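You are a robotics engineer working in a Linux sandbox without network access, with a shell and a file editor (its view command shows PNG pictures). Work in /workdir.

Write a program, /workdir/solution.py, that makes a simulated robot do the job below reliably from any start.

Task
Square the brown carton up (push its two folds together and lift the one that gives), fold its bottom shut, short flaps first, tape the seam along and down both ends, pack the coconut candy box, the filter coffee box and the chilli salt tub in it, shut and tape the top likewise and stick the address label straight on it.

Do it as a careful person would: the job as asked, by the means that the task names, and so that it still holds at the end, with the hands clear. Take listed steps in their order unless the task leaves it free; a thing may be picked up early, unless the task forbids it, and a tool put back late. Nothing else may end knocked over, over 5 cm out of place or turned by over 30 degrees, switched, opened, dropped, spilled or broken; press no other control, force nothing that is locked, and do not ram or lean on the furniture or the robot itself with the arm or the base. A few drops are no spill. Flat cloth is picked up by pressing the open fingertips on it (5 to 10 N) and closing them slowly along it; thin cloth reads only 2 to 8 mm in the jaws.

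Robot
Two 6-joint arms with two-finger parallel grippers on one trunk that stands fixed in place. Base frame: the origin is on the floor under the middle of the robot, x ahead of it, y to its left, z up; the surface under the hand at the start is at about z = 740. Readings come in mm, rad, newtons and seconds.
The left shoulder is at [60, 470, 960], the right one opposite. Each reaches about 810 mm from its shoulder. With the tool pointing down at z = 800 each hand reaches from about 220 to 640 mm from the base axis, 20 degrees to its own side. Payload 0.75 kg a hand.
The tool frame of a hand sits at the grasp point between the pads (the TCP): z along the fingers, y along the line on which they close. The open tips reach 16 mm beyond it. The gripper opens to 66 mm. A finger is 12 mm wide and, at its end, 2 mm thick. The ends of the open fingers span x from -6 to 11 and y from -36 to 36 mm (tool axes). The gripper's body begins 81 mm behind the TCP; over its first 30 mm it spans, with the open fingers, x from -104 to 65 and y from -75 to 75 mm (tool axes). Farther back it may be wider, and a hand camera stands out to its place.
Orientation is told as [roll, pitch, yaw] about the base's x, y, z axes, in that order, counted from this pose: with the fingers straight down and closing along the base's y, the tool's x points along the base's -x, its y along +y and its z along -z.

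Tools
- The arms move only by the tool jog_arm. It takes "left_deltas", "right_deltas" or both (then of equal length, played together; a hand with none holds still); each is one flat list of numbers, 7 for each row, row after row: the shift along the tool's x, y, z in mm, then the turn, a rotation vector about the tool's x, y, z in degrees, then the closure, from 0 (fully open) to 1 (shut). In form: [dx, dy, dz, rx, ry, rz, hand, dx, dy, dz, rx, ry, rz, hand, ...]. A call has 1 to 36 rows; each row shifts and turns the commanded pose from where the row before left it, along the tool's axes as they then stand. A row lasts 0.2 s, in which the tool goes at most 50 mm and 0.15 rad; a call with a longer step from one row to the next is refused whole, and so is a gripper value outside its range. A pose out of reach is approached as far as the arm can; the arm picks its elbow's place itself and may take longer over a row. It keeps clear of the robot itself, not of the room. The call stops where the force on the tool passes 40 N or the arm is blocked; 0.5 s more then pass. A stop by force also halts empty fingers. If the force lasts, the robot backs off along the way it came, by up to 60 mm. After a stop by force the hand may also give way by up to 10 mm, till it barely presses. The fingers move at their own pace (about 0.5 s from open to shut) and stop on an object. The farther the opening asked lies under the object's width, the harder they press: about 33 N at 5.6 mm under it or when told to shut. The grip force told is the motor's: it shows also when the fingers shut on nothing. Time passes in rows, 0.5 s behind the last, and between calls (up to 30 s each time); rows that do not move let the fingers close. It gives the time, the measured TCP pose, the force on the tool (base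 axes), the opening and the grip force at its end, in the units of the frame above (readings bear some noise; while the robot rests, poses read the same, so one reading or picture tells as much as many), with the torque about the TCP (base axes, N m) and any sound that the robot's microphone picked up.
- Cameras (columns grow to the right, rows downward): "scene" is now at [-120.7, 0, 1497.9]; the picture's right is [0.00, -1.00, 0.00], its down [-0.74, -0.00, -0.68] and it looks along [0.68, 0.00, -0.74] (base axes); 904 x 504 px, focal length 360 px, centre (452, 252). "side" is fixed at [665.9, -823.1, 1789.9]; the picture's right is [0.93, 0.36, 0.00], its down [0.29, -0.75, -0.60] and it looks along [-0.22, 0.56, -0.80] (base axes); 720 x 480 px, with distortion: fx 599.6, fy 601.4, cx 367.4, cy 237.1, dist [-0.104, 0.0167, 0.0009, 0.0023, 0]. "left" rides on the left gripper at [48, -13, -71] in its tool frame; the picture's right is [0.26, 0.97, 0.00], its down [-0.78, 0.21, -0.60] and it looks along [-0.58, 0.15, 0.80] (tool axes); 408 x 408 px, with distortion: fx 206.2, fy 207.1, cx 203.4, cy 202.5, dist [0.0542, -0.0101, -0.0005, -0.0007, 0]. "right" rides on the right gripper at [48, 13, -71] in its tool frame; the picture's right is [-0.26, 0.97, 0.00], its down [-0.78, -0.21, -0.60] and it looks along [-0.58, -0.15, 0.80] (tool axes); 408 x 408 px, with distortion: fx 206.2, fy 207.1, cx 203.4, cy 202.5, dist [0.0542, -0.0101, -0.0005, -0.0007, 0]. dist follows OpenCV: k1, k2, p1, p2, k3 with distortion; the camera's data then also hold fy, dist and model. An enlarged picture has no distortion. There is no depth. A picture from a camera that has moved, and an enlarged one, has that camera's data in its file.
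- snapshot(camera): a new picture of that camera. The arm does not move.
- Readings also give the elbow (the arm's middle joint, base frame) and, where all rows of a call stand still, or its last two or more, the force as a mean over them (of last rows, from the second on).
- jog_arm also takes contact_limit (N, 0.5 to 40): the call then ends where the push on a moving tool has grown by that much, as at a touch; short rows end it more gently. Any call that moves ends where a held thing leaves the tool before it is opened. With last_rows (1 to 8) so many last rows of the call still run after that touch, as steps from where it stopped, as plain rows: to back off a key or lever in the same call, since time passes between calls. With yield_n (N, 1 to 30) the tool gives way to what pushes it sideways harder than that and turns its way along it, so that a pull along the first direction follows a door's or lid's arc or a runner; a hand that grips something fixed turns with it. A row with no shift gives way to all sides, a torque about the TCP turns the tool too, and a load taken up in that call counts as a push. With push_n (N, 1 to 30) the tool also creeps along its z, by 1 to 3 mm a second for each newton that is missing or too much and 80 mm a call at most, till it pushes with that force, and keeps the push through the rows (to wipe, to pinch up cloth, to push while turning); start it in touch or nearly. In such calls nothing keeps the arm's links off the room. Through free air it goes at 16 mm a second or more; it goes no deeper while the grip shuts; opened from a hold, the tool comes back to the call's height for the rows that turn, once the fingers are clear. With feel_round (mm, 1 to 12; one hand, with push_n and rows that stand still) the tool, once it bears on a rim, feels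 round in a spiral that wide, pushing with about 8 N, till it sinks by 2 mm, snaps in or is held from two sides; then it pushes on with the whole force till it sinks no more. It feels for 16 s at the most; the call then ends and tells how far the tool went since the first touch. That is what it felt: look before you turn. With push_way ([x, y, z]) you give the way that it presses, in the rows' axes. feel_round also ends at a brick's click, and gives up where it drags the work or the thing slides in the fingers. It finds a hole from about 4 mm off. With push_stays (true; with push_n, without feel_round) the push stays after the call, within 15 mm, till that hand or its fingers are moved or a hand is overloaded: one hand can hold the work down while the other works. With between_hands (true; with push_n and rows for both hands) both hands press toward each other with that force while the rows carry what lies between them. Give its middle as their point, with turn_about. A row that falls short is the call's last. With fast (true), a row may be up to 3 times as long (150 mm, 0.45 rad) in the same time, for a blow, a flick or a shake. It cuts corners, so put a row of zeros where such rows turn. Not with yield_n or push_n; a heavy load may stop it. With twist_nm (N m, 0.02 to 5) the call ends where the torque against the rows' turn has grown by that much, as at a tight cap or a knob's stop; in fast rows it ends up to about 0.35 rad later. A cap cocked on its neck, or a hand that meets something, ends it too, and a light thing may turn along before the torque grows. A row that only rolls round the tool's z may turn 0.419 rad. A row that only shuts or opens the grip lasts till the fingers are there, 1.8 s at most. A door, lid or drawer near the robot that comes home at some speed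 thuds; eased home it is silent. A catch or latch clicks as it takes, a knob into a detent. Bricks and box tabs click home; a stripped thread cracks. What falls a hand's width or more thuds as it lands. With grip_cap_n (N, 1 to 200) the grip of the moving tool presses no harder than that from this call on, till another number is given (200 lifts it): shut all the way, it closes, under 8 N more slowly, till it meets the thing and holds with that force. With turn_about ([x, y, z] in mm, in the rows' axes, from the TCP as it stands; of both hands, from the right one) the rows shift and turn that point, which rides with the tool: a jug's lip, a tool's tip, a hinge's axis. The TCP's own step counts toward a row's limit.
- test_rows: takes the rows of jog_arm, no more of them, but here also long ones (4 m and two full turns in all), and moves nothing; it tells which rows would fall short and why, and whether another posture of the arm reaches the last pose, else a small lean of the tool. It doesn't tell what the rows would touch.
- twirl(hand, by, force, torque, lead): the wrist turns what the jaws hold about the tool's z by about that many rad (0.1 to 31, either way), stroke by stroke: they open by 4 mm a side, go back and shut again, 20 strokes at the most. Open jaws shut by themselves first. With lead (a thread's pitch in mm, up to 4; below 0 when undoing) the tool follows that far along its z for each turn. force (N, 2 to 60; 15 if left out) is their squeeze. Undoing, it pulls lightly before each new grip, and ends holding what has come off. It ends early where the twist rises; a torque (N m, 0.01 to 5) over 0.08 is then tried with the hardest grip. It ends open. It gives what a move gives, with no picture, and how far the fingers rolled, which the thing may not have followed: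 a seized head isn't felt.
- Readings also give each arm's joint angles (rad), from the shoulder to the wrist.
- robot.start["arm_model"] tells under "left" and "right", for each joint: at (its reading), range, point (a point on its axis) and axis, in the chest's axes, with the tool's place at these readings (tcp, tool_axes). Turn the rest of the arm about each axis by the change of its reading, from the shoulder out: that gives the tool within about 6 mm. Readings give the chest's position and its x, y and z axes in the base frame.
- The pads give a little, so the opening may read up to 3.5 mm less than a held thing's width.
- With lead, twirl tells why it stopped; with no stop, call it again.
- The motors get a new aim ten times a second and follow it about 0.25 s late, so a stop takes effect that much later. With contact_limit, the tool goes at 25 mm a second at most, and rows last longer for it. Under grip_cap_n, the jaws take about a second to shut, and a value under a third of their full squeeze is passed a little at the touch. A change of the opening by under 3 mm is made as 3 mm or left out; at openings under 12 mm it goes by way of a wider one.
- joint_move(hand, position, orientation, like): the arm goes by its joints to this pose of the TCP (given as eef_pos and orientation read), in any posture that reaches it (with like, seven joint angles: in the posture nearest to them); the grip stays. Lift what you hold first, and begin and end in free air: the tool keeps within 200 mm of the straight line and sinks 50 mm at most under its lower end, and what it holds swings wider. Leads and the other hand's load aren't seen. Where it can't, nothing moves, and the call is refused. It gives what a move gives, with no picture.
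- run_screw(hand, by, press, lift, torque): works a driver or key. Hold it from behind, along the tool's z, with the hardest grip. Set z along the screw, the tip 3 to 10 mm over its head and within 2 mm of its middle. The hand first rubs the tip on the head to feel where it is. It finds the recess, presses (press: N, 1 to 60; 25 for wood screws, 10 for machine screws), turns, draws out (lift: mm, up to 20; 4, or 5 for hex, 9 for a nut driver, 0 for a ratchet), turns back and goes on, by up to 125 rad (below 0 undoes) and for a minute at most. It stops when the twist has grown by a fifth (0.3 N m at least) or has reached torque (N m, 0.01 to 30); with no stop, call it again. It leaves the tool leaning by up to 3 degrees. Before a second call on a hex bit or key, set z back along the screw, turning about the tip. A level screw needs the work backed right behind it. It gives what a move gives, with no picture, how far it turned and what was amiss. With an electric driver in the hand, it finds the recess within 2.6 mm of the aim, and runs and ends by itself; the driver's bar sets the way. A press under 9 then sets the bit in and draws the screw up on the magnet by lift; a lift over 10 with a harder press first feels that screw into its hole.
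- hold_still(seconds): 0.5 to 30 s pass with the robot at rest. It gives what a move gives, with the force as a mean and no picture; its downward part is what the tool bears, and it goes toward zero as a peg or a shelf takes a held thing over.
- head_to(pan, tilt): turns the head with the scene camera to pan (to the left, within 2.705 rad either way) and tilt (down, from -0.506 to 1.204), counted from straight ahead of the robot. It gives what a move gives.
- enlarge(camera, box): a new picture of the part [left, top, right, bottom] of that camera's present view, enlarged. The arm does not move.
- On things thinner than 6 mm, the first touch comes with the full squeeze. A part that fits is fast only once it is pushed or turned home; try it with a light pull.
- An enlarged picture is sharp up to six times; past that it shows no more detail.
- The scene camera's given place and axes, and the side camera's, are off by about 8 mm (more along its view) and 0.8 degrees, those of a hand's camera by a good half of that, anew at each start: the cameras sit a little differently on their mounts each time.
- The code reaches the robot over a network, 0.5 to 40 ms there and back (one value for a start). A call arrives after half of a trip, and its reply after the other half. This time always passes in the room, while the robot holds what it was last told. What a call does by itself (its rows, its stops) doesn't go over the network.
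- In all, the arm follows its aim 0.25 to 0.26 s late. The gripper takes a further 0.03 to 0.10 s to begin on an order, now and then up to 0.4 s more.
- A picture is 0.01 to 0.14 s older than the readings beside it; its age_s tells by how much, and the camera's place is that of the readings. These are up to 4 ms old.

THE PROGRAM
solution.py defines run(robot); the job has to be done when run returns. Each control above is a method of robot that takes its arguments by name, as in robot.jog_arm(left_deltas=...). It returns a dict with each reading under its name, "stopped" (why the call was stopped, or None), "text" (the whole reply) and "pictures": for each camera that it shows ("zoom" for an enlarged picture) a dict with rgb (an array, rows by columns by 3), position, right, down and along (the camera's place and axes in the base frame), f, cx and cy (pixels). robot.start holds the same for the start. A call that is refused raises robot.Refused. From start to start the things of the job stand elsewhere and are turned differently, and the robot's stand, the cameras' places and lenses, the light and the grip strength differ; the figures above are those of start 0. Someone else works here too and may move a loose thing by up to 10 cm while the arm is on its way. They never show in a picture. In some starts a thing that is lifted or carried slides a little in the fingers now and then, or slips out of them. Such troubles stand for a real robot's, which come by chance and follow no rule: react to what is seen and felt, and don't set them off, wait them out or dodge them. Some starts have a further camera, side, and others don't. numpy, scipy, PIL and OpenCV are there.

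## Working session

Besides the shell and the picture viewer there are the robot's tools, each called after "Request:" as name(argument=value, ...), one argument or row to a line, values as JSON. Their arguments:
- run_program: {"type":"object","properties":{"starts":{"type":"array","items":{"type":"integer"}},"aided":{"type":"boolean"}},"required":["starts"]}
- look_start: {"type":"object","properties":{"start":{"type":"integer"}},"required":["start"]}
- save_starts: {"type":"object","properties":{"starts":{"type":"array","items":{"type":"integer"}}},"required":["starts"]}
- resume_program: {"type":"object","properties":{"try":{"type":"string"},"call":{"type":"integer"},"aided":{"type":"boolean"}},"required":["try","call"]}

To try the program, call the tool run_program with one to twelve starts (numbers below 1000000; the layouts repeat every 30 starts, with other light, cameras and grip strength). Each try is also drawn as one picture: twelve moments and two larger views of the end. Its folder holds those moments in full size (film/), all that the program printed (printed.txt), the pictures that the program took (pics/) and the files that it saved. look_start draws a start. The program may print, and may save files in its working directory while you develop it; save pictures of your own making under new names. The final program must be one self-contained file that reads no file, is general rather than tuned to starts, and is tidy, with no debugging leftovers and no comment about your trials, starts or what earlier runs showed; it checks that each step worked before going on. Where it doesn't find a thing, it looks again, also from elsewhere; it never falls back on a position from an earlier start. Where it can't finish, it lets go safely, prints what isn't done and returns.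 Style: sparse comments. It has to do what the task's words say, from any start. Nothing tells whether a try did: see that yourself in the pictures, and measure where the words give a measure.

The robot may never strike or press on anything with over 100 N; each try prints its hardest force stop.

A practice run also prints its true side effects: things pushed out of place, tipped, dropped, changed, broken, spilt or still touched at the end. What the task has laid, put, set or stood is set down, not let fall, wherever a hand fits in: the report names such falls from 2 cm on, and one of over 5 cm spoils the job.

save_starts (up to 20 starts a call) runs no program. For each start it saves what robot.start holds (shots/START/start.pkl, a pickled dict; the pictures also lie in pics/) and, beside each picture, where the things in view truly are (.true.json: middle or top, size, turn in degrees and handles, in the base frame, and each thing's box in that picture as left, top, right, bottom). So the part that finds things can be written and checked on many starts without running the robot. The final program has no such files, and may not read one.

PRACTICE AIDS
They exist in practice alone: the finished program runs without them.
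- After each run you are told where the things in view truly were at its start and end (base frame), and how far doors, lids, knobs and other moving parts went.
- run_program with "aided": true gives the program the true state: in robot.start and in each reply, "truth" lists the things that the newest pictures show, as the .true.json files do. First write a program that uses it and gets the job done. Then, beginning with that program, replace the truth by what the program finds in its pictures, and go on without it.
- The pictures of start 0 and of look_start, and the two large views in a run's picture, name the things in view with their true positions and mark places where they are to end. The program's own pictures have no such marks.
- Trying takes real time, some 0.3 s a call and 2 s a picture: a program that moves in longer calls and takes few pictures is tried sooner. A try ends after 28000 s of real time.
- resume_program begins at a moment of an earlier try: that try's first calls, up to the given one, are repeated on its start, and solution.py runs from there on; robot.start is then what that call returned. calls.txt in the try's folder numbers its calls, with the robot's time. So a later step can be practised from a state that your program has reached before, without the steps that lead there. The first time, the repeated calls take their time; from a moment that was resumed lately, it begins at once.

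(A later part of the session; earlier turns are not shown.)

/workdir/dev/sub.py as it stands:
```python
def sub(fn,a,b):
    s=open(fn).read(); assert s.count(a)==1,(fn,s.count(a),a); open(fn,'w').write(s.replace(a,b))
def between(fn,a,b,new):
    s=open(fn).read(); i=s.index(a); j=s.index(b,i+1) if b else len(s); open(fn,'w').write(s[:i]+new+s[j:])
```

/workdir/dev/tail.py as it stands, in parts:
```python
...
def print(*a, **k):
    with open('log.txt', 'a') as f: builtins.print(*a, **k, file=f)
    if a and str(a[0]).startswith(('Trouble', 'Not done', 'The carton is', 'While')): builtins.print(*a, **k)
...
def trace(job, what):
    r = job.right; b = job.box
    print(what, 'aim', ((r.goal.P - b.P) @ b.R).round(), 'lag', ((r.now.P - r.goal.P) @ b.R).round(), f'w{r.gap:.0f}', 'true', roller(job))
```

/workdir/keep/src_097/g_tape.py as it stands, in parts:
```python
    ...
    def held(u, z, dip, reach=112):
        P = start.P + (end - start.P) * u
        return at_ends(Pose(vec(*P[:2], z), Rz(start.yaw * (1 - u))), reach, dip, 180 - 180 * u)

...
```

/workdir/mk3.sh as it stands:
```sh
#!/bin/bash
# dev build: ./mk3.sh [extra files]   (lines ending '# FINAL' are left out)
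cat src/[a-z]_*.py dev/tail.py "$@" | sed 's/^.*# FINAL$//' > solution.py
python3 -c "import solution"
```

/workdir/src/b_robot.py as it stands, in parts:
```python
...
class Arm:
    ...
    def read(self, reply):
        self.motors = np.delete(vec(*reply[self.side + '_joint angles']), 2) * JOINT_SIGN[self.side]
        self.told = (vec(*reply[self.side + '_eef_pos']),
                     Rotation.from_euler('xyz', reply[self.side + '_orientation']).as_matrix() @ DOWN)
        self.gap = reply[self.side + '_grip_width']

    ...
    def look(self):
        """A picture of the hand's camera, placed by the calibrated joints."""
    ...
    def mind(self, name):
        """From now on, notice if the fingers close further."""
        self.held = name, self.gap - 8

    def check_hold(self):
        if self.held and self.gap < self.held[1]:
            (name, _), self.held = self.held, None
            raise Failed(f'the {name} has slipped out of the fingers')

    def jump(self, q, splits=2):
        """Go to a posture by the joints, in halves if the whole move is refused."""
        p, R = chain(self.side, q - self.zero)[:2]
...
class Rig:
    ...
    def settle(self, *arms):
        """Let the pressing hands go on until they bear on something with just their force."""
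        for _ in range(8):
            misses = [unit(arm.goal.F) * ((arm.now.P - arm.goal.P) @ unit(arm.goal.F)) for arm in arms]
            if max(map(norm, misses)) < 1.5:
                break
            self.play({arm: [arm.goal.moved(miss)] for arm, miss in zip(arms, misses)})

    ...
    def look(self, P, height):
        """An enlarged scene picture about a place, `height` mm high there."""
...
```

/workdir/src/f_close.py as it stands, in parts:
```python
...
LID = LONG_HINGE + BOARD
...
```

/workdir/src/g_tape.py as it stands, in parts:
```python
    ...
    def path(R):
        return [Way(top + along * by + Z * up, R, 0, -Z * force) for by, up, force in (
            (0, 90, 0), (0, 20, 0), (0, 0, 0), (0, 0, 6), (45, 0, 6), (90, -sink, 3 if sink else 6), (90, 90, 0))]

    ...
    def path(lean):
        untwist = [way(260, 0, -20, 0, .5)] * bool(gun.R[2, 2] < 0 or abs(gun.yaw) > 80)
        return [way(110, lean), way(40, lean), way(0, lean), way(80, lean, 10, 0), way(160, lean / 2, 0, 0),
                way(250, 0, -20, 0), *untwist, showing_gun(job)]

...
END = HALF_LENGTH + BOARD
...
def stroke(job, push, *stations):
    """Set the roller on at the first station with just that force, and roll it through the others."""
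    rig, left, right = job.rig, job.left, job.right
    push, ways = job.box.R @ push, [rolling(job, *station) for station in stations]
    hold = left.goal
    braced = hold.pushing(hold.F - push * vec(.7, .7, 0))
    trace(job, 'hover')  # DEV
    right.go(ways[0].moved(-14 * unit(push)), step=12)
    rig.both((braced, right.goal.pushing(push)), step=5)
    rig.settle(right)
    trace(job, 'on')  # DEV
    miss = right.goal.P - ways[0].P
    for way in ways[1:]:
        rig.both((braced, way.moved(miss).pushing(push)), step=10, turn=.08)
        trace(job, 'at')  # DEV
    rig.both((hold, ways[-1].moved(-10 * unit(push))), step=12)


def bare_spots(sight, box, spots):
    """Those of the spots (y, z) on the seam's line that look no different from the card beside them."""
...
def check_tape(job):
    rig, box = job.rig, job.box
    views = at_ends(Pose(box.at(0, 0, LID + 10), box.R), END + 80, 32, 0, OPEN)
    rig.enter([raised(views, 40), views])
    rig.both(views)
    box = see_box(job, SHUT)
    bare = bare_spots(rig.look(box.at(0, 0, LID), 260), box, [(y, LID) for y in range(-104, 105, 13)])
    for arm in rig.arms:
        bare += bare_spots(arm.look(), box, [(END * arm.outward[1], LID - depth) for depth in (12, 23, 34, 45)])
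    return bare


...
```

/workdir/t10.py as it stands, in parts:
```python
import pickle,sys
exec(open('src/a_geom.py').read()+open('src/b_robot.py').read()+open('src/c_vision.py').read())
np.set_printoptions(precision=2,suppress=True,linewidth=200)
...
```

```bash
cd /workdir; cat > dev/t_tape2.py <<'E'
import re,glob,sys,collections
rows=[]
for d in sorted(sum([glob.glob(f'runs/{r}_*') for r in sys.argv[1:]],[])):
    try: L=open(d+'/log.txt').read().split('\n')
    except OSError: continue
    first=True
    def tr(l):
        m=re.match(r'\w+ aim \[(\S+) (\S+) (\S+)\].* w(\d+) true \[(\S+) (\S+) (\S+)\] psi (\S+)',l); return m and [int(float(v)) for v in m.groups()]
    for i,l in enumerate(L):
        if l.startswith('MARK shut'): first=True
        t=tr(l)
        if l.startswith('on') and t and t[1]>50 and t[2]<20:
            res=[]
            for x in L[i:]:
                if x.startswith('Trouble'): break
                if re.match(r'^\[(np.float32)?\(?[0-9.]+\)?,',x) and x.count(',') in (3,16): res.append(''.join('#' if v>=.07 else '.' for v in eval(x.replace('np.float32',''))))
                if len(res)==3: break
            r=[tr(x) for x in L[i:i+12] if x.startswith('on') and tr(x) and tr(x)[1]<-50]
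            if len(res)==3 and first and r: rows.append((t[3],t[7],t[1],t[5],d[5:],tr(L[i-1])[7],'R',r[0][3],r[0][7],r[0][1],r[0][6],res[1],res[2]))
            first=False
print('w psi aimy truey run psi0 | R w psi aimy z')
for r in sorted(rows): print(*r)
E
python3 dev/t_tape2.py 086 087 089 090 094 095 096 099 100 101
```

```text
w psi aimy truey run psi0 | R w psi aimy z
23 9 95 125 089_start46 4 R 23 59 -119 24 #### ####
23 9 95 126 087_start57 3 R 23 60 -115 26 #### ####
23 9 96 126 086_start11 4 R 23 59 -114 23 #### ####
23 9 96 126 101_start11 3 R 23 59 -116 20 #### ####
23 9 96 127 099_start179 4 R 23 59 -116 23 #### ####
23 9 97 125 096_start17 4 R 23 60 -120 24 #### ####
23 9 97 126 096_start13 4 R 23 59 -117 24 #### ####
23 9 97 128 090_start70 3 R 23 60 -116 24 #### ####
23 9 98 126 087_start44 3 R 23 59 -112 20 #### ####
23 9 98 126 090_start82 2 R 23 59 -116 25 #### ####
23 9 98 126 090_start84 3 R 23 59 -115 26 #### ####
23 9 98 127 087_start43 4 R 23 60 -119 21 #### ####
23 9 99 125 090_start65 3 R 23 59 -115 23 #### ####
23 9 101 125 096_start2 4 R 23 60 -117 26 #### ####
23 9 101 129 096_start10 2 R 23 59 -114 19 #### ####
23 10 91 126 087_start46 5 R 23 59 -120 20 #### ####
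23 10 91 126 099_start177 3 R 23 59 -115 24 #### ####
23 10 92 125 099_start177 3 R 23 59 -116 23 #### ####
23 10 92 126 090_start81 2 R 23 59 -121 20 #### ####
23 10 92 126 090_start81 4 R 23 59 -117 18 #### ####
23 10 92 126 099_start179 4 R 23 59 -127 18 .### ####
23 10 93 125 090_start77 4 R 23 59 -116 22 #### ####
23 10 93 127 087_start42 1 R 23 59 -118 20 #### ####
23 10 93 127 087_start44 3 R 23 58 -120 17 #### ####
23 10 93 127 089_start36 4 R 23 59 -117 24 #### ####
23 10 94 126 087_start42 4 R 23 59 -119 18 #### ####
23 10 94 126 090_start83 2 R 23 59 -123 17 #### ####
23 10 94 126 090_start88 2 R 23 59 -117 20 #### ####
23 10 94 127 086_start11 3 R 23 59 -113 26 #### ####
23 10 95 125 089_start38 4 R 23 59 -116 24 #### ####
23 10 95 125 090_start63 3 R 23 60 -114 25 #### ####
23 10 95 125 090_start75 4 R 23 59 -118 21 #### ####
23 10 95 126 090_start80 4 R 23 61 -114 28 #### ###.
23 10 95 126 090_start82 2 R 23 59 -119 21 #### ####
23 10 95 126 096_start13 1 R 23 59 -119 19 #### ####
23 10 95 127 086_start26 4 R 23 60 -115 24 #### ####
23 10 95 127 101_start29 4 R 23 59 -115 21 #### ####
23 10 96 126 089_start32 4 R 24 60 -113 23 #### ####
23 10 96 126 090_start84 3 R 23 60 -116 25 #### ####
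23 10 96 127 089_start36 4 R 23 59 -116 19 #### ####
23 10 97 125 096_start20 4 R 23 61 -119 24 #### ####
23 10 97 126 090_start67 2 R 23 59 -117 20 #### ####
23 10 97 126 090_start70 3 R 23 60 -119 20 #### ####
23 10 97 126 096_start27 4 R 23 60 -116 25 #### ####
23 10 97 127 096_start2 4 R 23 60 -114 27 #### ####
23 10 98 127 089_start34 4 R 23 59 -117 20 #### ####
23 10 98 128 089_start34 4 R 23 59 -118 23 #### ####
23 10 99 127 101_start24 4 R 23 59 -115 22 #### ####
23 11 90 127 089_start37 4 R 23 59 -116 20 #### ####
23 11 90 127 089_start38 3 R 23 60 -124 24 #### ....
23 11 91 126 087_start57 2 R 23 59 -119 18 #### ####
23 11 91 126 096_start17 4 R 23 60 -118 26 #### ####
23 11 91 127 100_start11 4 R 23 59 -111 21 #### ####
23 11 91 128 096_start10 4 R 23 59 -122 16 #### ####
23 11 92 125 087_start46 4 R 23 59 -120 18 #### ####
23 11 92 126 087_start31 3 R 23 59 -123 15 #### ####
23 11 92 127 090_start77 4 R 23 60 -113 30 #### ####
23 11 92 127 090_start80 4 R 23 61 -122 27 #### ####
23 11 92 127 101_start29 4 R 23 59 -117 22 #### ####
23 11 92 128 087_start30 4 R 23 58 -119 18 #### ####
23 11 92 128 090_start65 3 R 23 59 -119 20 #### ####
23 11 93 128 087_start30 3 R 23 58 -120 14 #### ####
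23 11 93 128 087_start43 1 R 23 59 -122 22 #### ####
23 11 93 128 089_start46 4 R 23 59 -120 19 #### ####
23 11 93 128 090_start67 3 R 23 59 -122 23 #### ####
23 11 93 128 096_start27 4 R 23 60 -115 28 #### ####
23 11 93 128 101_start20 3 R 23 61 -117 29 #### ####
23 11 94 127 089_start32 4 R 23 61 -114 29 #### ####
23 11 95 127 086_start26 4 R 23 59 -119 20 #### ####
23 11 95 128 101_start24 3 R 23 59 -118 25 #### ####
23 11 97 127 099_start174 4 R 23 60 -114 28 #### ####
23 11 100 126 099_start174 4 R 23 59 -113 23 #### ####
24 11 87 127 087_start31 3 R 23 59 -120 20 #### ####
24 11 89 125 090_start63 3 R 23 59 -117 23 #### ####
24 11 89 125 090_start75 3 R 23 59 -125 21 #### ####
24 11 90 126 090_start88 2 R 23 59 -116 25 #### ####
24 11 91 128 089_start39 3 R 24 58 -118 18 #### ####
24 11 94 126 089_start39 3 R 23 58 -121 14 #### ####
25 11 83 125 095_start20 3 R 26 57 -118 5 #### ####
25 12 82 126 096_start20 3 R 24 59 -126 12 #### ####
25 12 86 126 086_start25 4 R 24 58 -113 19 #### ####
25 12 86 127 101_start20 3 R 23 60 -116 23 #### ####
26 12 84 126 086_start25 3 R 24 59 -114 19 #### ####
26 13 81 128 086_start19 3 R 34 51 -94 -5 #### ####
27 13 82 127 086_start19 3 R 29 55 -102 10 #### ####
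29 15 74 129 101_start12 2 R 32 51 -97 -4 ###. .###
29 15 74 130 101_start12 3 R 29 53 -98 2 ###. ####
```

```bash
cd /workdir; grep -n "held" src/*.py | grep -v "held_gun\|find_held" ; python3 - <<'E'
import sys; sys.path.insert(0,'dev')
from sub import sub
sub('src/b_robot.py', '''        self.held = name, self.gap - 8

    def check_hold(self):
        if self.held and self.gap < self.held[1]:
''', '''        self.held = name, self.gap

    @property
    def pried_open(self):
        return self.held and self.gap > self.held[1] + 2.5

    def check_hold(self):
        if self.held and self.gap < self.held[1] - 8:
''')
sub('src/b_robot.py', '''        """Let the pressing hands go on until they bear on something with just their force."""''', '''        """Let the pressing hands go on until they bear on something with just their force, or their grip gives."""''')
sub('src/b_robot.py', '''            if max(map(norm, misses)) < 1.5:
''', '''            if max(map(norm, misses)) < 1.5 or any(arm.pried_open for arm in arms):
''')
sub('src/g_tape.py', '''    for arm in rig.arms:
        bare += bare_spots(arm.look(), box, [(END * arm.outward[1], LID - depth) for depth in (12, 23, 34, 45)])
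''', '''    depths = (12, 23, 34, 45) if job.tries < 4 else (12, 23, 34)
    for arm in rig.arms:
        bare += bare_spots(arm.look(), box, [(END * arm.outward[1], LID - depth) for depth in depths])
''')
E
grep -n "settle(" src/*.py; ./mk3.sh
```

```text
src/b_robot.py:41:        self.goal, self.held = Way(gap=OPEN), None
src/b_robot.py:128:        self.held = None
src/b_robot.py:133:        self.held = name, self.gap - 8
src/b_robot.py:136:        if self.held and self.gap < self.held[1]:
src/b_robot.py:137:            (name, _), self.held = self.held, None
src/b_robot.py:235:            if lost and any(arm.held for arm in arms):
src/e_erect.py:243:    def held(*stage):
src/e_erect.py:256:    rig.enter([held(*stage) for stage in approach + carry + release])
src/e_erect.py:258:    rig.both(held(*approach[1]))
src/e_erect.py:259:    rig.both(held(*approach[2]), *[squeezing(held(*stage), 14) for stage in approach[2:] + carry], step=10, turn=.06)
src/e_erect.py:267:        rig.both(squeezing(held(1, 112, 8, 0, lead), 14), step=6)
src/e_erect.py:268:    rig.both(squeezing(held(1, 112, -3, 0, lead), 14), *[held(*stage, lead) for stage in release], step=12)
src/e_erect.py:290:    def held(u, reach=112, up=0, skew=5):
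src/e_erect.py:293:    carry = [held(0, up=60)] + [held(u, up=90) for u in np.linspace(0, 1, 7)[1:]]
src/e_erect.py:295:    rig.enter([held(0, 170, 110, 18), held(0, 140)] + carry + [held(1, 170, 40)])
src/e_erect.py:298:    rig.both(held(0, 145, 20), held(0, 130))
src/e_erect.py:299:    rig.both(held(0), squeezing(held(0), 16), step=10, hold=1)
src/e_erect.py:303:    rig.both(squeezing(held(1, up=-6), 16), step=10, hold=1)
src/e_erect.py:305:    rig.both(held(1, up=-6), held(1, 125, -6), step=8)
src/e_erect.py:306:    rig.both(held(1, 190, 60))
src/f_close.py:99:    print('held', lags(job), truth_box(job))  # DEV
src/g_tape.py:20:    print('held gun', x.round(1), round(quality, 2), gun_in_hand(*x).at(*ROLLER).round(1), end=' ')  # DEV
src/h_pack.py:107:        if arm.held and arm.now.P[2] > ways[-1].P[2] + 25:
src/i_label.py:66:    print('held label', x.round(1), round(quality, 2))  # DEV
src/z_run.py:16:            if job.gun and job.right.held:
src/b_robot.py:253:    def settle(self, *arms):
src/e_erect.py:62:            rig.settle(*rig.arms)
src/g_tape.py:223:    rig.settle(right)
src/g_tape.py:264:    job.rig.settle(left)
```

```bash
cd /workdir; python3 - <<'E'
import sys; sys.path.insert(0,'dev')
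from sub import sub
sub('src/b_robot.py', '''        self.held = name, self.gap

    @property
    def pried_open(self):
        return self.held and self.gap > self.held[1] + 2.5

    def check_hold(self):
        if self.held and self.gap < self.held[1] - 8:
''', '''        self.held = name, self.gap - 8

    def check_hold(self):
        if self.held and self.gap < self.held[1]:
''')
sub('src/b_robot.py', '''    def settle(self, *arms):
        """Let the pressing hands go on until they bear on something with just their force, or their grip gives."""''', '''    def settle(self, *arms, widest=math.inf):
        """Let the pressing hands go on until they bear on something with just their force, or are pried that far open."""''')
sub('src/b_robot.py', '''any(arm.pried_open for arm in arms)''', '''any(arm.gap > widest for arm in arms)''')
sub('src/g_tape.py', '''    trace(job, 'hover')  # DEV
''', '''    widest = right.gap + 2.5
    trace(job, 'hover')  # DEV
''')
sub('src/g_tape.py', "rig.settle(right)", "rig.settle(right, widest=widest)")
E
./mk3.sh
```

```text
(no output)
```

Request:
run_program(
  starts=[12,19,25,20],
  aided=true,
)

```text
start 12: the program ran to its end; ended at 1005 s after 809 calls; force stops 0; side effects: none; picture: runs/102_start12/film.png
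truly, at the start (base frame, mm): brown carton middle [400.0, -120.0, 742.0], turned -90.0 degrees; coconut candy box middle [320.0, 60.0, 757.0], turned 0.0 degrees; brown carton inside top [355.0, -120.0, 823.0], turned -90.0 degrees; filter coffee box middle [437.0, 260.0, 760.0], turned 0.0 degrees; chilli salt tub middle [282.0, 302.0, 763.0], turned 103.0 degrees; address label middle [505.0, 160.0, 815.0], turned -90.0 degrees; brown carton left bottom flap middle [313.0, -90.0, 748.0], turned to 0.0 degrees (shut 90.0, open 0.0); brown carton front bottom flap middle [309.0, -120.0, 742.0], turned to 0.0 degrees (shut 90.0, open 0.0); brown carton left wall middle [400.0, -90.0, 748.0], turned to 2.0 degrees (shut 90.0, open 0.0); label feeder middle [531.0, 160.0, 777.0], turned -90.0 degrees; brown carton back bottom flap middle [309.0, -280.0, 751.0], turned to 0.0 degrees (shut 90.0, open 0.0); brown carton left top flap middle [487.0, -90.0, 748.0], turned to 0.0 degrees (shut 90.0, open 0.0); brown carton front top flap middle [491.0, -120.0, 742.0], turned to 0.0 degrees (shut 90.0, open 0.0); brown carton back wall middle [400.0, -280.0, 751.0], turned to 178.0 degrees (shut 90.0, open 0.0); brown carton right bottom flap middle [313.0, -310.0, 745.0], turned to -0.0 degrees (shut 90.0, open 0.0); brown carton right wall middle [400.0, -310.0, 745.0], turned to 2.0 degrees (shut 90.0, open 0.0)
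truly, at the end (base frame, mm): brown carton middle [442.0, -224.0, 792.0], turned -91.0 degrees; coconut candy box middle [376.0, -170.0, 764.0], turned 0.0 degrees; brown carton inside top [360.0, -222.0, 748.0], turned -91.0 degrees; filter coffee box middle [395.0, -231.0, 765.0], turned -1.0 degrees; chilli salt tub middle [310.0, -227.0, 768.0], turned -78.0 degrees; address label middle [323.0, -222.0, 845.0], turned 179.0 degrees; brown carton right top flap middle [359.0, -293.0, 838.0], turned to 91.0 degrees (shut 90.0, open 0.0); brown carton front top flap middle [401.0, -223.0, 843.0], turned to 90.3 degrees (shut 90.0, open 0.0); brown carton back top flap middle [319.0, -221.0, 843.0], turned to 90.3 degrees (shut 90.0, open 0.0); brown carton right wall middle [358.0, -334.0, 792.0], turned to 90.3 degrees (shut 90.0, open 0.0); brown carton left top flap middle [361.0, -151.0, 839.0], turned to 90.0 degrees (shut 90.0, open 0.0)
truly, parts that move: brown carton left bottom flap turns from 90 (shut) to 0 (open) degrees: 0 at the start, 0 to 107.8 on the way, 89.7 at the end; brown carton front bottom flap turns from 90 (shut) to 0 (open) degrees: 0 at the start, 0 to 90.3 on the way, 90 at the end; brown carton left wall turns from 90 (shut) to 0 (open) degrees: 2 at the start, 2 to 135 on the way, 90.3 at the end; brown carton back bottom flap turns from 90 (shut) to 0 (open) degrees: 0 at the start, 0 to 90.6 on the way, 90 at the end; brown carton left top flap turns from 90 (shut) to 0 (open) degrees: 0 at the start, 0 to 106.4 on the way, 90 at the end; brown carton front top flap turns from 90 (shut) to 0 (open) degrees: 0 at the start, -1.1 to 90.4 on the way, 90.3 at the end; brown carton back wall turns from 90 (shut) to 0 (open) degrees: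 178 at the start, 45 to 178 on the way, 89.7 at the end; brown carton right bottom flap turns from 90 (shut) to 0 (open) degrees: -0 at the start, -0 to 157.8 on the way, 89.7 at the end
Trouble packing the goods: a pose is out of reach.
Trouble taping the top: the tape does not cover the seam and both ends.
The carton is packed, taped and labelled.

start 19: the program ran to its end; ended at 863 s after 702 calls; force stops 0; side effects: none; picture: runs/102_start19/film.png
truly, at the start (base frame, mm): brown carton middle [357.0, -113.0, 742.0], turned -100.0 degrees; coconut candy box middle [553.0, 45.0, 757.0], turned -179.0 degrees; brown carton inside top [313.0, -106.0, 823.0], turned -100.0 degrees; filter coffee box middle [340.0, 293.0, 760.0], turned -140.0 degrees; chilli salt tub middle [398.0, 83.0, 763.0], turned -168.0 degrees; address label middle [559.0, 162.0, 815.0], turned -78.0 degrees; brown carton left wall middle [362.0, -83.0, 748.0], turned to 2.0 degrees (shut 90.0, open 0.0); brown carton left bottom flap middle [276.0, -69.0, 748.0], turned to 0.0 degrees (shut 90.0, open 0.0); brown carton front bottom flap middle [267.0, -98.0, 742.0], turned to 0.0 degrees (shut 90.0, open 0.0); brown carton left top flap middle [448.0, -98.0, 748.0], turned to 0.0 degrees (shut 90.0, open 0.0); brown carton front top flap middle [447.0, -128.0, 742.0], turned to 0.0 degrees (shut 90.0, open 0.0); brown carton back wall middle [330.0, -271.0, 751.0], turned to 178.0 degrees (shut 90.0, open 0.0); brown carton back bottom flap middle [240.0, -255.0, 751.0], turned to 0.0 degrees (shut 90.0, open 0.0); brown carton back top flap middle [420.0, -286.0, 751.0], turned to 0.0 degrees (shut 90.0, open 0.0); label feeder middle [585.0, 167.0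, 777.0], turned -78.0 degrees
truly, at the end (base frame, mm): brown carton middle [437.0, -218.0, 792.0], turned -97.0 degrees; coconut candy box middle [374.0, -149.0, 764.0], turned 173.0 degrees; brown carton inside top [356.0, -209.0, 748.0], turned -97.0 degrees; filter coffee box middle [388.0, -223.0, 766.0], turned 175.0 degrees; chilli salt tub middle [303.0, -206.0, 767.0], turned -19.0 degrees; address label middle [317.0, -204.0, 845.0], turned 174.0 degrees; brown carton right top flap middle [347.0, -279.0, 839.0], turned to 90.0 degrees (shut 90.0, open 0.0); brown carton front top flap middle [396.0, -213.0, 843.0], turned to 90.3 degrees (shut 90.0, open 0.0); brown carton back top flap middle [315.0, -203.0, 843.0], turned to 90.3 degrees (shut 90.0, open 0.0); brown carton right wall middle [342.0, -319.0, 792.0], turned to 90.1 degrees (shut 90.0, open 0.0); red tape gun middle [428.0, -512.0, 769.0], turned 13.0 degrees; brown carton left top flap middle [364.0, -138.0, 839.0], turned to 90.0 degrees (shut 90.0, open 0.0)
truly, parts that move: brown carton left wall turns from 90 (shut) to 0 (open) degrees: 2 at the start, 2 to 135 on the way, 90.1 at the end; brown carton left bottom flap turns from 90 (shut) to 0 (open) degrees: 0 at the start, 0 to 105.3 on the way, 89.7 at the end; brown carton front bottom flap turns from 90 (shut) to 0 (open) degrees: 0 at the start, 0 to 90.3 on the way, 90 at the end; brown carton left top flap turns from 90 (shut) to 0 (open) degrees: 0 at the start, -1.5 to 105 on the way, 90 at the end; brown carton front top flap turns from 90 (shut) to 0 (open) degrees: 0 at the start, -1.8 to 90.5 on the way, 90.3 at the end; brown carton back wall turns from 90 (shut) to 0 (open) degrees: 178 at the start, 45 to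 178 on the way, 89.9 at the end; brown carton back bottom flap turns from 90 (shut) to 0 (open) degrees: 0 at the start, 0 to 90.7 on the way, 90 at the end; brown carton back top flap turns from 90 (shut) to 0 (open) degrees: 0 at the start, -0.5 to 90.3 on the way, 90.3 at the end
Trouble packing the goods: the filter coffee box has been moved.
The carton is packed, taped and labelled.

start 25: the program ran to its end; ended at 883 s after 716 calls; force stops 0; side effects: none; picture: runs/102_start25/film.png
truly, at the start (base frame, mm): brown carton middle [418.0, -112.0, 742.0], turned -106.0 degrees; coconut candy box middle [314.0, 84.0, 757.0], turned 15.0 degrees; brown carton inside top [375.0, -100.0, 823.0], turned -106.0 degrees; filter coffee box middle [457.0, 305.0, 760.0], turned -170.0 degrees; chilli salt tub middle [313.0, 211.0, 763.0], turned -9.0 degrees; address label middle [456.0, 190.0, 815.0], turned -101.0 degrees; brown carton front bottom flap middle [330.0, -88.0, 742.0], turned to 0.0 degrees (shut 90.0, open 0.0); brown carton left bottom flap middle [342.0, -60.0, 748.0], turned to 0.0 degrees (shut 90.0, open 0.0); brown carton back bottom flap middle [287.0, -242.0, 751.0], turned to 0.0 degrees (shut 90.0, open 0.0); label feeder middle [481.0, 185.0, 777.0], turned -101.0 degrees; brown carton left wall middle [427.0, -83.0, 748.0], turned to 2.0 degrees (shut 90.0, open 0.0); brown carton back wall middle [375.0, -266.0, 751.0], turned to 178.0 degrees (shut 90.0, open 0.0); brown carton left top flap middle [511.0, -107.0, 748.0], turned to 0.0 degrees (shut 90.0, open 0.0); brown carton front top flap middle [506.0, -137.0, 742.0], turned to 0.0 degrees (shut 90.0, open 0.0); brown carton back top flap middle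 [463.0, -291.0, 751.0], turned to 0.0 degrees (shut 90.0, open 0.0); leaflet middle [697.0, -105.0, 873.0], turned -99.0 degrees
truly, at the end (base frame, mm): brown carton middle [454.0, -219.0, 792.0], turned -92.0 degrees; coconut candy box middle [396.0, -160.0, 764.0], turned -4.0 degrees; brown carton inside top [372.0, -216.0, 748.0], turned -92.0 degrees; filter coffee box middle [407.0, -223.0, 765.0], turned 178.0 degrees; chilli salt tub middle [319.0, -217.0, 768.0], turned -162.0 degrees; address label middle [333.0, -213.0, 845.0], turned 178.0 degrees; brown carton right top flap middle [371.0, -285.0, 839.0], turned to 90.1 degrees (shut 90.0, open 0.0); brown carton front top flap middle [413.0, -218.0, 843.0], turned to 90.2 degrees (shut 90.0, open 0.0); brown carton back top flap middle [331.0, -211.0, 843.0], turned to 90.3 degrees (shut 90.0, open 0.0); brown carton right wall middle [368.0, -326.0, 792.0], turned to 91.5 degrees (shut 90.0, open 0.0); brown carton left top flap middle [373.0, -143.0, 839.0], turned to 90.0 degrees (shut 90.0, open 0.0)
truly, parts that move: brown carton front bottom flap turns from 90 (shut) to 0 (open) degrees: 0 at the start, 0 to 90.3 on the way, 90 at the end; brown carton left bottom flap turns from 90 (shut) to 0 (open) degrees: 0 at the start, 0 to 106.5 on the way, 89.7 at the end; brown carton back bottom flap turns from 90 (shut) to 0 (open) degrees: 0 at the start, 0 to 90.6 on the way, 90 at the end; brown carton left wall turns from 90 (shut) to 0 (open) degrees: 2 at the start, 2 to 135 on the way, 91.5 at the end; brown carton back wall turns from 90 (shut) to 0 (open) degrees: 178 at the start, 45 to 178 on the way, 88.5 at the end; brown carton left top flap turns from 90 (shut) to 0 (open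) degrees: 0 at the start, 0 to 105.8 on the way, 90 at the end; brown carton front top flap turns from 90 (shut) to 0 (open) degrees: 0 at the start, -1.5 to 90.3 on the way, 90.2 at the end; brown carton back top flap turns from 90 (shut) to 0 (open) degrees: 0 at the start, -0.5 to 90.3 on the way, 90.3 at the end
Trouble packing the goods: the filter coffee box has been moved.
The carton is packed, taped and labelled.

start 20: the program ran to its end; ended at 871 s after 720 calls; force stops 0; side effects: none; picture: runs/102_start20/film.png
truly, at the start (base frame, mm): brown carton middle [354.0, -7.0, 742.0], turned -80.0 degrees; coconut candy box middle [364.0, 169.0, 757.0], turned 8.0 degrees; brown carton inside top [311.0, -15.0, 823.0], turned -80.0 degrees; filter coffee box middle [436.0, 292.0, 760.0], turned 129.0 degrees; chilli salt tub middle [524.0, 111.0, 763.0], turned 138.0 degrees; address label middle [643.0, 207.0, 815.0], turned -98.0 degrees; brown carton left wall middle [349.0, 23.0, 748.0], turned to 2.0 degrees (shut 90.0, open 0.0); brown carton left bottom flap middle [263.0, 7.0, 748.0], turned to 0.0 degrees (shut 90.0, open 0.0); brown carton front bottom flap middle [265.0, -23.0, 742.0], turned to 0.0 degrees (shut 90.0, open 0.0); brown carton back wall middle [383.0, -164.0, 751.0], turned to 178.0 degrees (shut 90.0, open 0.0); brown carton back bottom flap middle [293.0, -181.0, 751.0], turned to 0.0 degrees (shut 90.0, open 0.0); brown carton left top flap middle [435.0, 38.0, 748.0], turned to 0.0 degrees (shut 90.0, open 0.0); brown carton front top flap middle [444.0, 9.0, 742.0], turned to 0.0 degrees (shut 90.0, open 0.0); brown carton back top flap middle [473.0, -148.0, 751.0], turned to 0.0 degrees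 (shut 90.0, open 0.0); label feeder middle [669.0, 203.0, 777.0], turned -98.0 degrees; leaflet middle [702.0, -138.0, 873.0], turned -90.0 degrees
truly, at the end (base frame, mm): brown carton middle [443.0, -218.0, 792.0], turned -92.0 degrees; coconut candy box middle [378.0, -161.0, 764.0], turned -2.0 degrees; brown carton inside top [361.0, -216.0, 748.0], turned -92.0 degrees; filter coffee box middle [394.0, -225.0, 765.0], turned -2.0 degrees; chilli salt tub middle [311.0, -218.0, 768.0], turned -15.0 degrees; address label middle [323.0, -214.0, 845.0], turned 179.0 degrees; brown carton right top flap middle [360.0, -286.0, 839.0], turned to 90.0 degrees (shut 90.0, open 0.0); brown carton front top flap middle [402.0, -217.0, 843.0], turned to 90.2 degrees (shut 90.0, open 0.0); brown carton back top flap middle [320.0, -212.0, 843.0], turned to 90.3 degrees (shut 90.0, open 0.0); brown carton right wall middle [358.0, -327.0, 792.0], turned to 90.8 degrees (shut 90.0, open 0.0)
truly, parts that move: brown carton left wall turns from 90 (shut) to 0 (open) degrees: 2 at the start, 2 to 135 on the way, 90.8 at the end; brown carton left bottom flap turns from 90 (shut) to 0 (open) degrees: 0 at the start, 0 to 105.6 on the way, 89.7 at the end; brown carton front bottom flap turns from 90 (shut) to 0 (open) degrees: 0 at the start, 0 to 90.3 on the way, 90 at the end; brown carton back wall turns from 90 (shut) to 0 (open) degrees: 178 at the start, 45 to 178 on the way, 89.2 at the end; brown carton back bottom flap turns from 90 (shut) to 0 (open) degrees: 0 at the start, 0 to 90.7 on the way, 90 at the end; brown carton left top flap turns from 90 (shut) to 0 (open) degrees: 0 at the start, 0 to 106.1 on the way, 90 at the end; brown carton front top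 flap turns from 90 (shut) to 0 (open) degrees: 0 at the start, -2 to 90.3 on the way, 90.2 at the end; brown carton back top flap turns from 90 (shut) to 0 (open) degrees: 0 at the start, -1.1 to 90.3 on the way, 90.3 at the end
The carton is packed, taped and labelled.
```

```bash
cd /workdir; python3 dev/t_tape2.py 102; grep -n -B8 -A3 "out of reach" runs/102_start12/log.txt | cut -c1-260; cut -c1-150 runs/102_start12/log.txt | sed -n '/MARK pack/,$p' | grep -v '^box\|^unmoved\|^gun room\|^back\|^laid\|FAILED' | sed -n '8,70p'
```

```text
w psi aimy truey run psi0 | R w psi aimy z
23 10 93 125 102_start20 3 R 23 60 -118 26 #### ####
24 11 91 126 102_start20 3 R 25 59 -112 22 #### ####
24 11 92 127 102_start19 4 R 23 59 -114 26 #### ####
24 11 94 127 102_start19 3 R 23 59 -114 23 #### ####
25 10 97 126 102_start12 3 R 25 57 -114 15 #### ####
25 11 91 125 102_start25 4 R 24 59 -112 22 #### ####
25 12 88 127 102_start25 4 R 23 59 -113 26 #### ####
26 12 86 126 102_start12 -1 R 26 57 -118 13 #### .###
111-box [365.5 -218 0.2] 0.97 1.0 | true [362 -224 792] 0.0 tilt 90 wall 90.3 bot [90, 90, 90, 90] top [1, 0, 1, 0]
112-good card [0.9 0.72] close right card [5.2 2.5] 0.0 0.88 | good [-2 -5 0] yaw -47 tilt 0
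113-gripped (30, 65, 0) l [2 -1 -6] F[4 -1 2] w66 r [-1 1 -3] F[0 0 4] w53
114-close right card [5.5 1.5] 0.0 0.87 | good [-2 -5 0] yaw -47 tilt 0
115-box [366.5 -217.5 -0.2] 0.96 1.0 | true [362 -224 792] 0.0 tilt 90 wall 90.3 bot [90, 90, 90, 90] top [1, 0, 1, 0]
116-carried l [1 -1 -5] F[2 -1 2] w66 r [-1 1 1] F[2 1 3] w53 | good [-4 -3 -4] yaw -77 tilt 0 | true [362 -224 792] 0.0 tilt
117-SHORT 477 : row 7 (row 7: joint 5 at its end (1 is at the shoulder); short by 7.0 mm and 0.0 rad)
118-right joints
119:Trouble packing the goods: a pose is out of reach.
120-  FAILED call 477 t 589 l [1 0 -5] F[2 0 1] w66 r [0 0 0] F[-12 -7 -8] w66 | true [362 -224 792] 0.0 tilt 90 wall 90.3 bot [90, 90, 90, 90] top [1, 0, 1, 0] ['withdraw:427', 'withdraw:330', 'go:279']
121-SHORT 481 : row 1 (row 1: joint 5 at its end (1 is at the shoulder); short by 18.0 mm and 0.0 rad)
122-right joint
MARK shut 533 t 663
held gun [-13.2 9.8 -3.8] 0.96 [-57.6 -37 233.9] | true roller in tool [-49.7 -28.2 229] turn [-0.1 -13.3 -1.2]
held gun [7.8 10.9 -5.9] 0.92 [25.9 -37.1 239.1] | true roller in tool [30.8 -31.7 234.6] turn [0.4 7.3 -2.2]
held gun [20 12.8 -6.4] 0.95 [74.9 -36.9 228.8] | true roller in tool [88.2 -31.7 222.8] turn [1.2 21.2 2.9]
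[0.01, 0.01, 0.02, 0.01, 0.02, 0.02, 0.02]
hover aim [1 0 84] lag [-1 4 3] w22 true [-2 3 90] psi 40 tilt -1 F[8 -1 0] box [-4 -6 -2] 
on aim [1 0 61] lag [0 -2 -1] w22 true [-5 2 66] psi 40 tilt -2 F[1 -1 8] box [-4 -6 -2] ['rip']
at aim [1 -70 61] lag [-5 -3 -6] w22 true [-6 -60 66] psi 43 tilt -2 F[-5 4 -4] box [-4 -6 -2] ['rip, rip']
[0.66, 0.64, 0.64, 0.63, 0.65, 0.63, 0.64]
hover aim [-2 138 -12] lag [-1 4 2] w23 true [-7 126 -8] psi -1 tilt -1 F[-6 -12 -9] box [-4 -6 -2] ['snap']
on aim [-2 86 -12] lag [2 -3 0] w26 true [2 126 -14] psi 12 tilt -0 F[7 19 -2] box [-4 -6 -2] ['rip']
at aim [-2 86 60] lag [6 -11 4] w25 true [4 113 65] psi 15 tilt 1 F[-1 4 -5] box [-4 -6 -2] ['rip, snap, rip, rip']
hover aim [0 60 84] lag [2 0 1] w22 true [-8 63 80] psi 24 tilt -3 F[8 6 2] box [-4 -6 -2] ['rip']
on aim [0 60 73] lag [-3 -4 -1] w22 true [-16 63 67] psi 25 tilt -4 F[4 4 7] box [-4 -6 -2] 
at aim [0 95 73] lag [-1 -3 0] w22 true [-15 97 66] psi 24 tilt -4 F[-7 -6 1] box [-4 -6 -2] 
at aim [5 -138 73] lag [-10 -8 -12] w22 true [-19 -142 56] psi 28 tilt -5 F[-7 4 -11] box [-4 -6 -2] ['snap']
hover aim [-2 -151 34] lag [-2 2 5] w22 true [-17 -143 32] psi 63 tilt -4 F[1 1 -1] box [-4 -6 -2] 
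on aim [-2 -118 34] lag [-3 3 8] w26 true [-10 -126 13] psi 57 tilt -1 F[4 -14 -6] box [-4 -6 -2] ['rip', 'rip']
at aim [-2 -118 49] lag [-4 6 6] w27 true [-11 -127 22] psi 56 tilt -1 F[0 -5 -11] box [-4 -6 -2] 
at aim [-2 -118 -2] lag [-2 7 9] w27 true [-9 -125 -25] psi 56 tilt -2 F[2 -8 0] box [-4 -6 -2] ['rip, snap, rip']
at aim [-2 -118 -2] lag [1 9 11] w27 true [-6 -137 -17] psi 35 tilt -1 F[4 -13 1] box [-4 -6 -2] 
off aim [-2 -246 18] lag [2 3 1] w23 true [-4 -259 7] psi 25 tilt -1 F[0 2 -9] box [-4 -6 -2] ['snap']
[0.0, 0.02, 0.01, 0.69, 0.67, 0.64, 0.68, 0.64, 0.66, 0.65, 0.01, 0.01, 0.02, 0.02, 0.67, 0.65, 0.64]
[0.31, 0.24, 0.18, 0.18]
[0.01, 0.27, 0.36, 0.33]
Trouble taping the top: the tape does not cover the seam and both ends.
held gun [-11 11.6 -4] 0.96 [-49.2 -37 237.7] | true roller in tool [-36.5 -30 234.3] turn [-0.1 -10.4 2.8]
held gun [9.2 14.2 -6.2] 0.92 [32.2 -37.1 241.5] | true roller in tool [39.7 -30.9 236.6] turn [0.4 9.2 -0.2]
[0.67, 0.65, 0.65, 0.65, 0.63, 0.61, 0.64]
hover aim [0 138 -12] lag [-1 4 0] w22 true [0 142 -8] psi 3 tilt -0 F[-10 -14 -10] box [-4 -6 -2] 
on aim [0 87 -12] lag [-1 -4 -2] w25 true [3 129 -11] psi 12 tilt 0 F[8 19 -2] box [-4 -6 -2] ['rip']
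at aim [0 87 60] lag [9 -21 2] w23 true [11 97 66] psi 13 tilt 0 F[0 0 -4] box [-4 -6 -2] ['rip, snap, rip, rip']
hover aim [2 60 84] lag [5 1 1] w22 true [5 64 88] psi 25 tilt -0 F[8 6 2] box [-4 -6 -2] ['rip']
on aim [2 60 63] lag [-1 -3 0] w22 true [1 60 66] psi 25 tilt -0 F[6 3 8] box [-4 -6 -2] ['snap, rip']
at aim [2 95 63] lag [2 -3 0] w22 true [3 96 66] psi 25 tilt -0 F[-5 -5 0] box [-4 -6 -2] ['rip']
at aim [7 -138 63] lag [-9 -6 -10] w22 true [-1 -143 56] psi 29 tilt -1 F[-8 3 -9] box [-4 -6 -2] ['rip, rip, rip, rip']
hover aim [0 -150 34] lag [0 2 4] w22 true [2 -156 30] psi 61 tilt 0 F[1 -1 -1] box [-4 -6 -2] 
on aim [0 -108 34] lag [-2 3 7] w26 true [1 -127 14] psi 56 tilt 1 F[4 -15 -6] box [-4 -6 -2] ['rip']
at aim [0 -108 49] lag [-5 7 6] w28 true [-2 -127 23] psi 55 tilt 0 F[-1 -5 -11] box [-4 -6 -2] 
at aim [0 -108 -2] lag [-3 7 10] w28 true [0 -126 -25] psi 55 tilt 0 F[1 -9 0] box [-4 -6 -2] ['rip, snap, rip']
at aim [0 -108 -2] lag [1 10 13] w28 true [3 -135 -10] psi 33 tilt 1 F[2 -13 1] box [-4 -6 -2] 
off aim [0 -246 18] lag [0 3 2] w23 true [1 -265 16] psi 24 tilt 0 F[-2 2 -11] box [-4 -6 -2] ['snap']
[0.71, 0.7, 0.68, 0.69, 0.69, 0.68, 0.66, 0.63, 0.66, 0.65, 0.65, 0.63, 0.63, 0.62, 0.65, 0.65, 0.66]
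[0.3, 0.21, 0.18, 0.18]
[0.52, 0.42, 0.39, 0.34]
MARK tape 753 t 927
label share 0.86
pinch l [2 0 5] F[-7 3 8] w2 r [3 -1 -8] F[3 -1 -2] w66 | label [1 -8 4] yaw -1 tilt 0
held label [-1.2 -0.8 -0.5 22] 0.99
| label [6 -3 38] yaw -1 tilt 25
dab l [0 -1 0] F[0 0 -5] w0 r [-1 0 -1] F[0 -2 16] w35 | label [7 -2 8] yaw 0 tilt 5
dab l [0 -1 1] F[2 -3 -6] w0 r [0 -1 1] F[-2 -2 19] w36 | label [8 -2 9] yaw -1 tilt 8
dab l [1 0 -1] F[5 -8 -6] w12 r [0 0 -1] F[5 1 18] w36 | label [4 -2 -3] yaw -1 tilt 0
wiped l [1 -3 1] F[0 1 22] w66 r [-1 0 -1] F[-2 1 -6] w16 | label [4 -2 -3] yaw -1 tilt 0 | true [360 -222 792] -1.0 tilt 90
wiped l [1 -3 1] F[-1 2 22] w66 r [0 0 0] F[-1 0 -6] w56 | label [4 -2 -3] yaw -1 tilt 0 | true [360 -222 792] -1.0 tilt 90
label at [-0.6 0.5 0] 0.3 | label [6 -1 -3] yaw -0 tilt 0
MARK stick_label 809 t 1004
The carton is packed, taped and labelled.
```

```bash
cd /workdir; sed -n '116,135p' runs/102_start12/log.txt | cut -c1-260; cat src/a_geom.py | sed -n '1,160p'; grep -l "joint . at its end" runs/09*/log.txt runs/10*/log.txt; grep -h "out of reach" runs/09[2-9]*/printed.txt runs/10*/printed.txt | sort | uniq -c
```

```text
carried l [1 -1 -5] F[2 -1 2] w66 r [-1 1 1] F[2 1 3] w53 | good [-4 -3 -4] yaw -77 tilt 0 | true [362 -224 792] 0.0 tilt
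SHORT 477 : row 7 (row 7: joint 5 at its end (1 is at the shoulder); short by 7.0 mm and 0.0 rad)
right joints
Trouble packing the goods: a pose is out of reach.
  FAILED call 477 t 589 l [1 0 -5] F[2 0 1] w66 r [0 0 0] F[-12 -7 -8] w66 | true [362 -224 792] 0.0 tilt 90 wall 90.3 bot [90, 90, 90, 90] top [1, 0, 1, 0] ['withdraw:427', 'withdraw:330', 'go:279']
SHORT 481 : row 1 (row 1: joint 5 at its end (1 is at the shoulder); short by 18.0 mm and 0.0 rad)
right joint
MARK pack 483 t 593
box [366.5 -218 0.2] 0.97 1.0 | true [362 -224 792] 0.0 tilt 90 wall 90.3 bot [90, 90, 90, 90] top [1, 0, 1, 0]
box [366 -218 0.5] 0.97 1.0 | true [362 -224 792] 0.0 tilt 90 wall 90.3 bot [90, 90, 90, 90] top [1, 0, 1, 0]
unmoved [-0.5 0 0] 0.2
shorts l [-1 0 -2] F[-5 10 5] w61 r [-1 1 -3] F[-2 0 6] w61 | true [362 -224 792] 0.0 tilt 90 wall 90.3 bot [90, 90, 90, 90] top [1, 104, 1, 104]
box [366.5 -217.5 0.2] 0.97 1.0 | true [362 -224 792] 0.0 tilt 90 wall 90.3 bot [90, 90, 90, 90] top [1, 59, 1, 59]
box [366 -217.5 0.8] 0.97 1.0 | true [362 -224 792] 0.0 tilt 90 wall 90.3 bot [90, 90, 90, 90] top [1, 59, 1, 59]
unmoved [-0.5 0 0] 0.5
crease l [1 1 1] F[4 -3 -3] w61 r [-1 -4 -4] F[1 0 1] w19 | true [362 -221 794] 0.0 tilt 90 wall 90.3 bot [90, 90, 90, 90] top [1, 59, 1, 155]
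box [365.5 -215.5 0.8] 0.97 1.0 | true [362 -221 792] 0.0 tilt 90 wall 90.3 bot [90, 90, 90, 90] top [1, 59, 1, 91]
box [366 -215.5 0.8] 0.97 1.0 | true [362 -221 792] 0.0 tilt 90 wall 90.3 bot [90, 90, 90, 90] top [1, 59, 1, 91]
unmoved [0.5 0 0] 0.0
pin l [0 -2 -4] F[-2 2 13] w39 r [0 2 -3] F[-6 -2 -2] w0 | true [362 -221 792] 0.0 tilt 90 wall 90.3 bot [90, 90, 90, 90] top [1, 106, 1, 91]
"""Erects a carton, tapes its bottom, packs three goods, tapes its top and labels it.

Lengths are in mm, forces in N, angles in degrees except for joints.
"""
import math
import re
from collections import namedtuple
from contextlib import contextmanager, suppress

import cv2
import numpy as np
from scipy.optimize import least_squares
from scipy.spatial.transform import Rotation


class Failed(Exception):
    """A step did not work."""


TROUBLES = Failed, ValueError, ArithmeticError, cv2.error


# ---------------------------------------------------------------- geometry

X, Y, Z = np.eye(3)
ZERO = np.zeros(3)
DEG = math.pi / 180
DOWN = np.diag([-1., 1., -1.])


def vec(*a):
    return np.array(a, float)


def norm(v):
    return float(np.linalg.norm(v))


def unit(v):
    return v / norm(v)


def sin(a):
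    return math.sin(a * DEG)


def cos(a):
    return math.cos(a * DEG)


def heading(v):
    return math.atan2(v[1], v[0]) / DEG


def wrap(a, period=360):
    return (a + period / 2) % period - period / 2


def rot(v):
    return cv2.Rodrigues(np.asarray(v, float).reshape(3, 1))[0]


def rotvec(R):
    return Rotation.from_matrix(R).as_rotvec()


def Rx(a):
    return rot(X * a * DEG)


def Ry(a):
    return rot(Y * a * DEG)


def Rz(a):
    return rot(Z * a * DEG)


def frame(z, x):
    z = unit(z)
    x = unit(x - z * (x @ z))
    return np.column_stack([x, np.cross(z, x), z])


def aimed(azimuth, dip):
    """Tool axes with the fingers pointing that way and closing on a level line."""
    return Rz(azimuth) @ Ry(dip - 90) @ DOWN


def cuboid(xs, ys, zs):
    return np.array([(x, y, z) for x in xs for y in ys for z in zs], float)


def cylinder(x, y, radius, zs):
    return np.array([(x + radius * cos(a), y + radius * sin(a), z) for a in range(0, 360, 15) for z in zs])


# ---------------------------------------------------------------- arm model

SHOULDER = {'left': vec(60, 470, 960), 'right': vec(60, -470, 960)}
JOINT_SIGN = {'left': vec(-1, 1, 1, -1, 1, -1), 'right': np.ones(6)}
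LOW = vec(-3.054, -1.815, .4, -3.054, -1.832, -3.054)
HIGH = vec(3.054, 1.221, 3.106, 3.054, 2.199, 3.054)
STIFFNESS = vec(80, 250, 220, 50, 60, 22)
UPPER, FOREARM, HAND = vec(59.55, 0, 300), 300, 200
PARKED = vec(0, -.35, 1.6)
TIP = vec(3, 0, 16)
OPEN = 66


def chain(side, q):
    """TCP, tool axes, elbow and wrist."""
    R = rot(Z * q[0]) @ rot(Y * q[1])
    elbow = SHOULDER[side] + R @ UPPER
    R = R @ rot(Y * q[2])
    wrist = elbow + R[:, 2] * FOREARM
    R = R @ rot(Z * q[3]) @ rot(Y * q[4]) @ rot(Z * q[5])
    return wrist + R[:, 2] * HAND, R, elbow, wrist


def postures(side, p, R):
    """Joints for both ways of bending the wrist; none if out of reach."""
    w = p - R[:, 2] * HAND - SHOULDER[side]
    upper, crook = norm(UPPER), math.atan2(UPPER[0], UPPER[2])
    c = (w @ w - upper ** 2 - FOREARM ** 2) / (2 * FOREARM * upper)
    if abs(c) > 1:
        return []
    bend = math.acos(c)
    q0, q2 = math.atan2(w[1], w[0]), bend + crook
    q1 = math.atan2(math.hypot(w[0], w[1]), w[2]) - math.atan2(FOREARM * math.sin(bend), upper + FOREARM * c) - crook
    M = (rot(Z * q0) @ rot(Y * (q1 + q2))).T @ R
    q4 = math.acos(np.clip(M[2, 2], -1, 1))
    return [vec(q0, q1, q2, math.atan2(s * M[1, 2], s * M[0, 2]), s * q4, math.atan2(s * M[2, 1], -s * M[2, 0]))
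            for s in (1, -1)]


def nearest_posture(side, p, R, q):
    options = [q + wrap(o - q, 2 * math.pi) for o in postures(side, p, R)]
    return min(options, key=lambda o: np.abs(o - q).sum(), default=None)


def torques(side, q, point, force):
    """Joint torques (N m) of a force that acts at a point of the tool."""
    p, R, elbow, wrist = chain(side, q)
    A = rot(Z * q[0])
    B = A @ rot(Y * (q[1] + q[2]))
    axes = np.array([Z, A[:, 1], A[:, 1], B[:, 2], (B @ rot(Z * q[3]))[:, 1], R[:, 2]])
    pivots = np.array([SHOULDER[side]] * 2 + [elbow] + [wrist] * 3)
    return np.cross(axes, p + R @ point - pivots) @ force / 1000


def lag(side, q, sense):
    """How far gravity and friction keep the soft joints from their aim."""
    wrist, hand = (torques(side, q, -Z * back, -Z) for back in (HAND, HAND / 2))
    upper = .6 * (chain(side, q)[2] - SHOULDER[side]) @ rot(Z * q[0])[:, 0] / 1000 + .5 * wrist[1] + hand[1]
    sag = vec(0, 21.4 * upper, 28.6 * (.3 * wrist[2] + hand[2]), 83.7 * hand[3], 39.3 * hand[4], 0)
    return (sag - sense * vec(4.7, .8 + 14.3 * abs(upper), 8.3, 3.7, 2.3, 6.1)) / 1000
runs/101_start11/log.txt
runs/102_start12/log.txt
      2 Trouble a pose is out of reach
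      1 Trouble packing the goods: a pose is out of reach.
     17 Trouble taping the bottom: a pose is out of reach.
     13 Trouble taping the top: a pose is out of reach.
```

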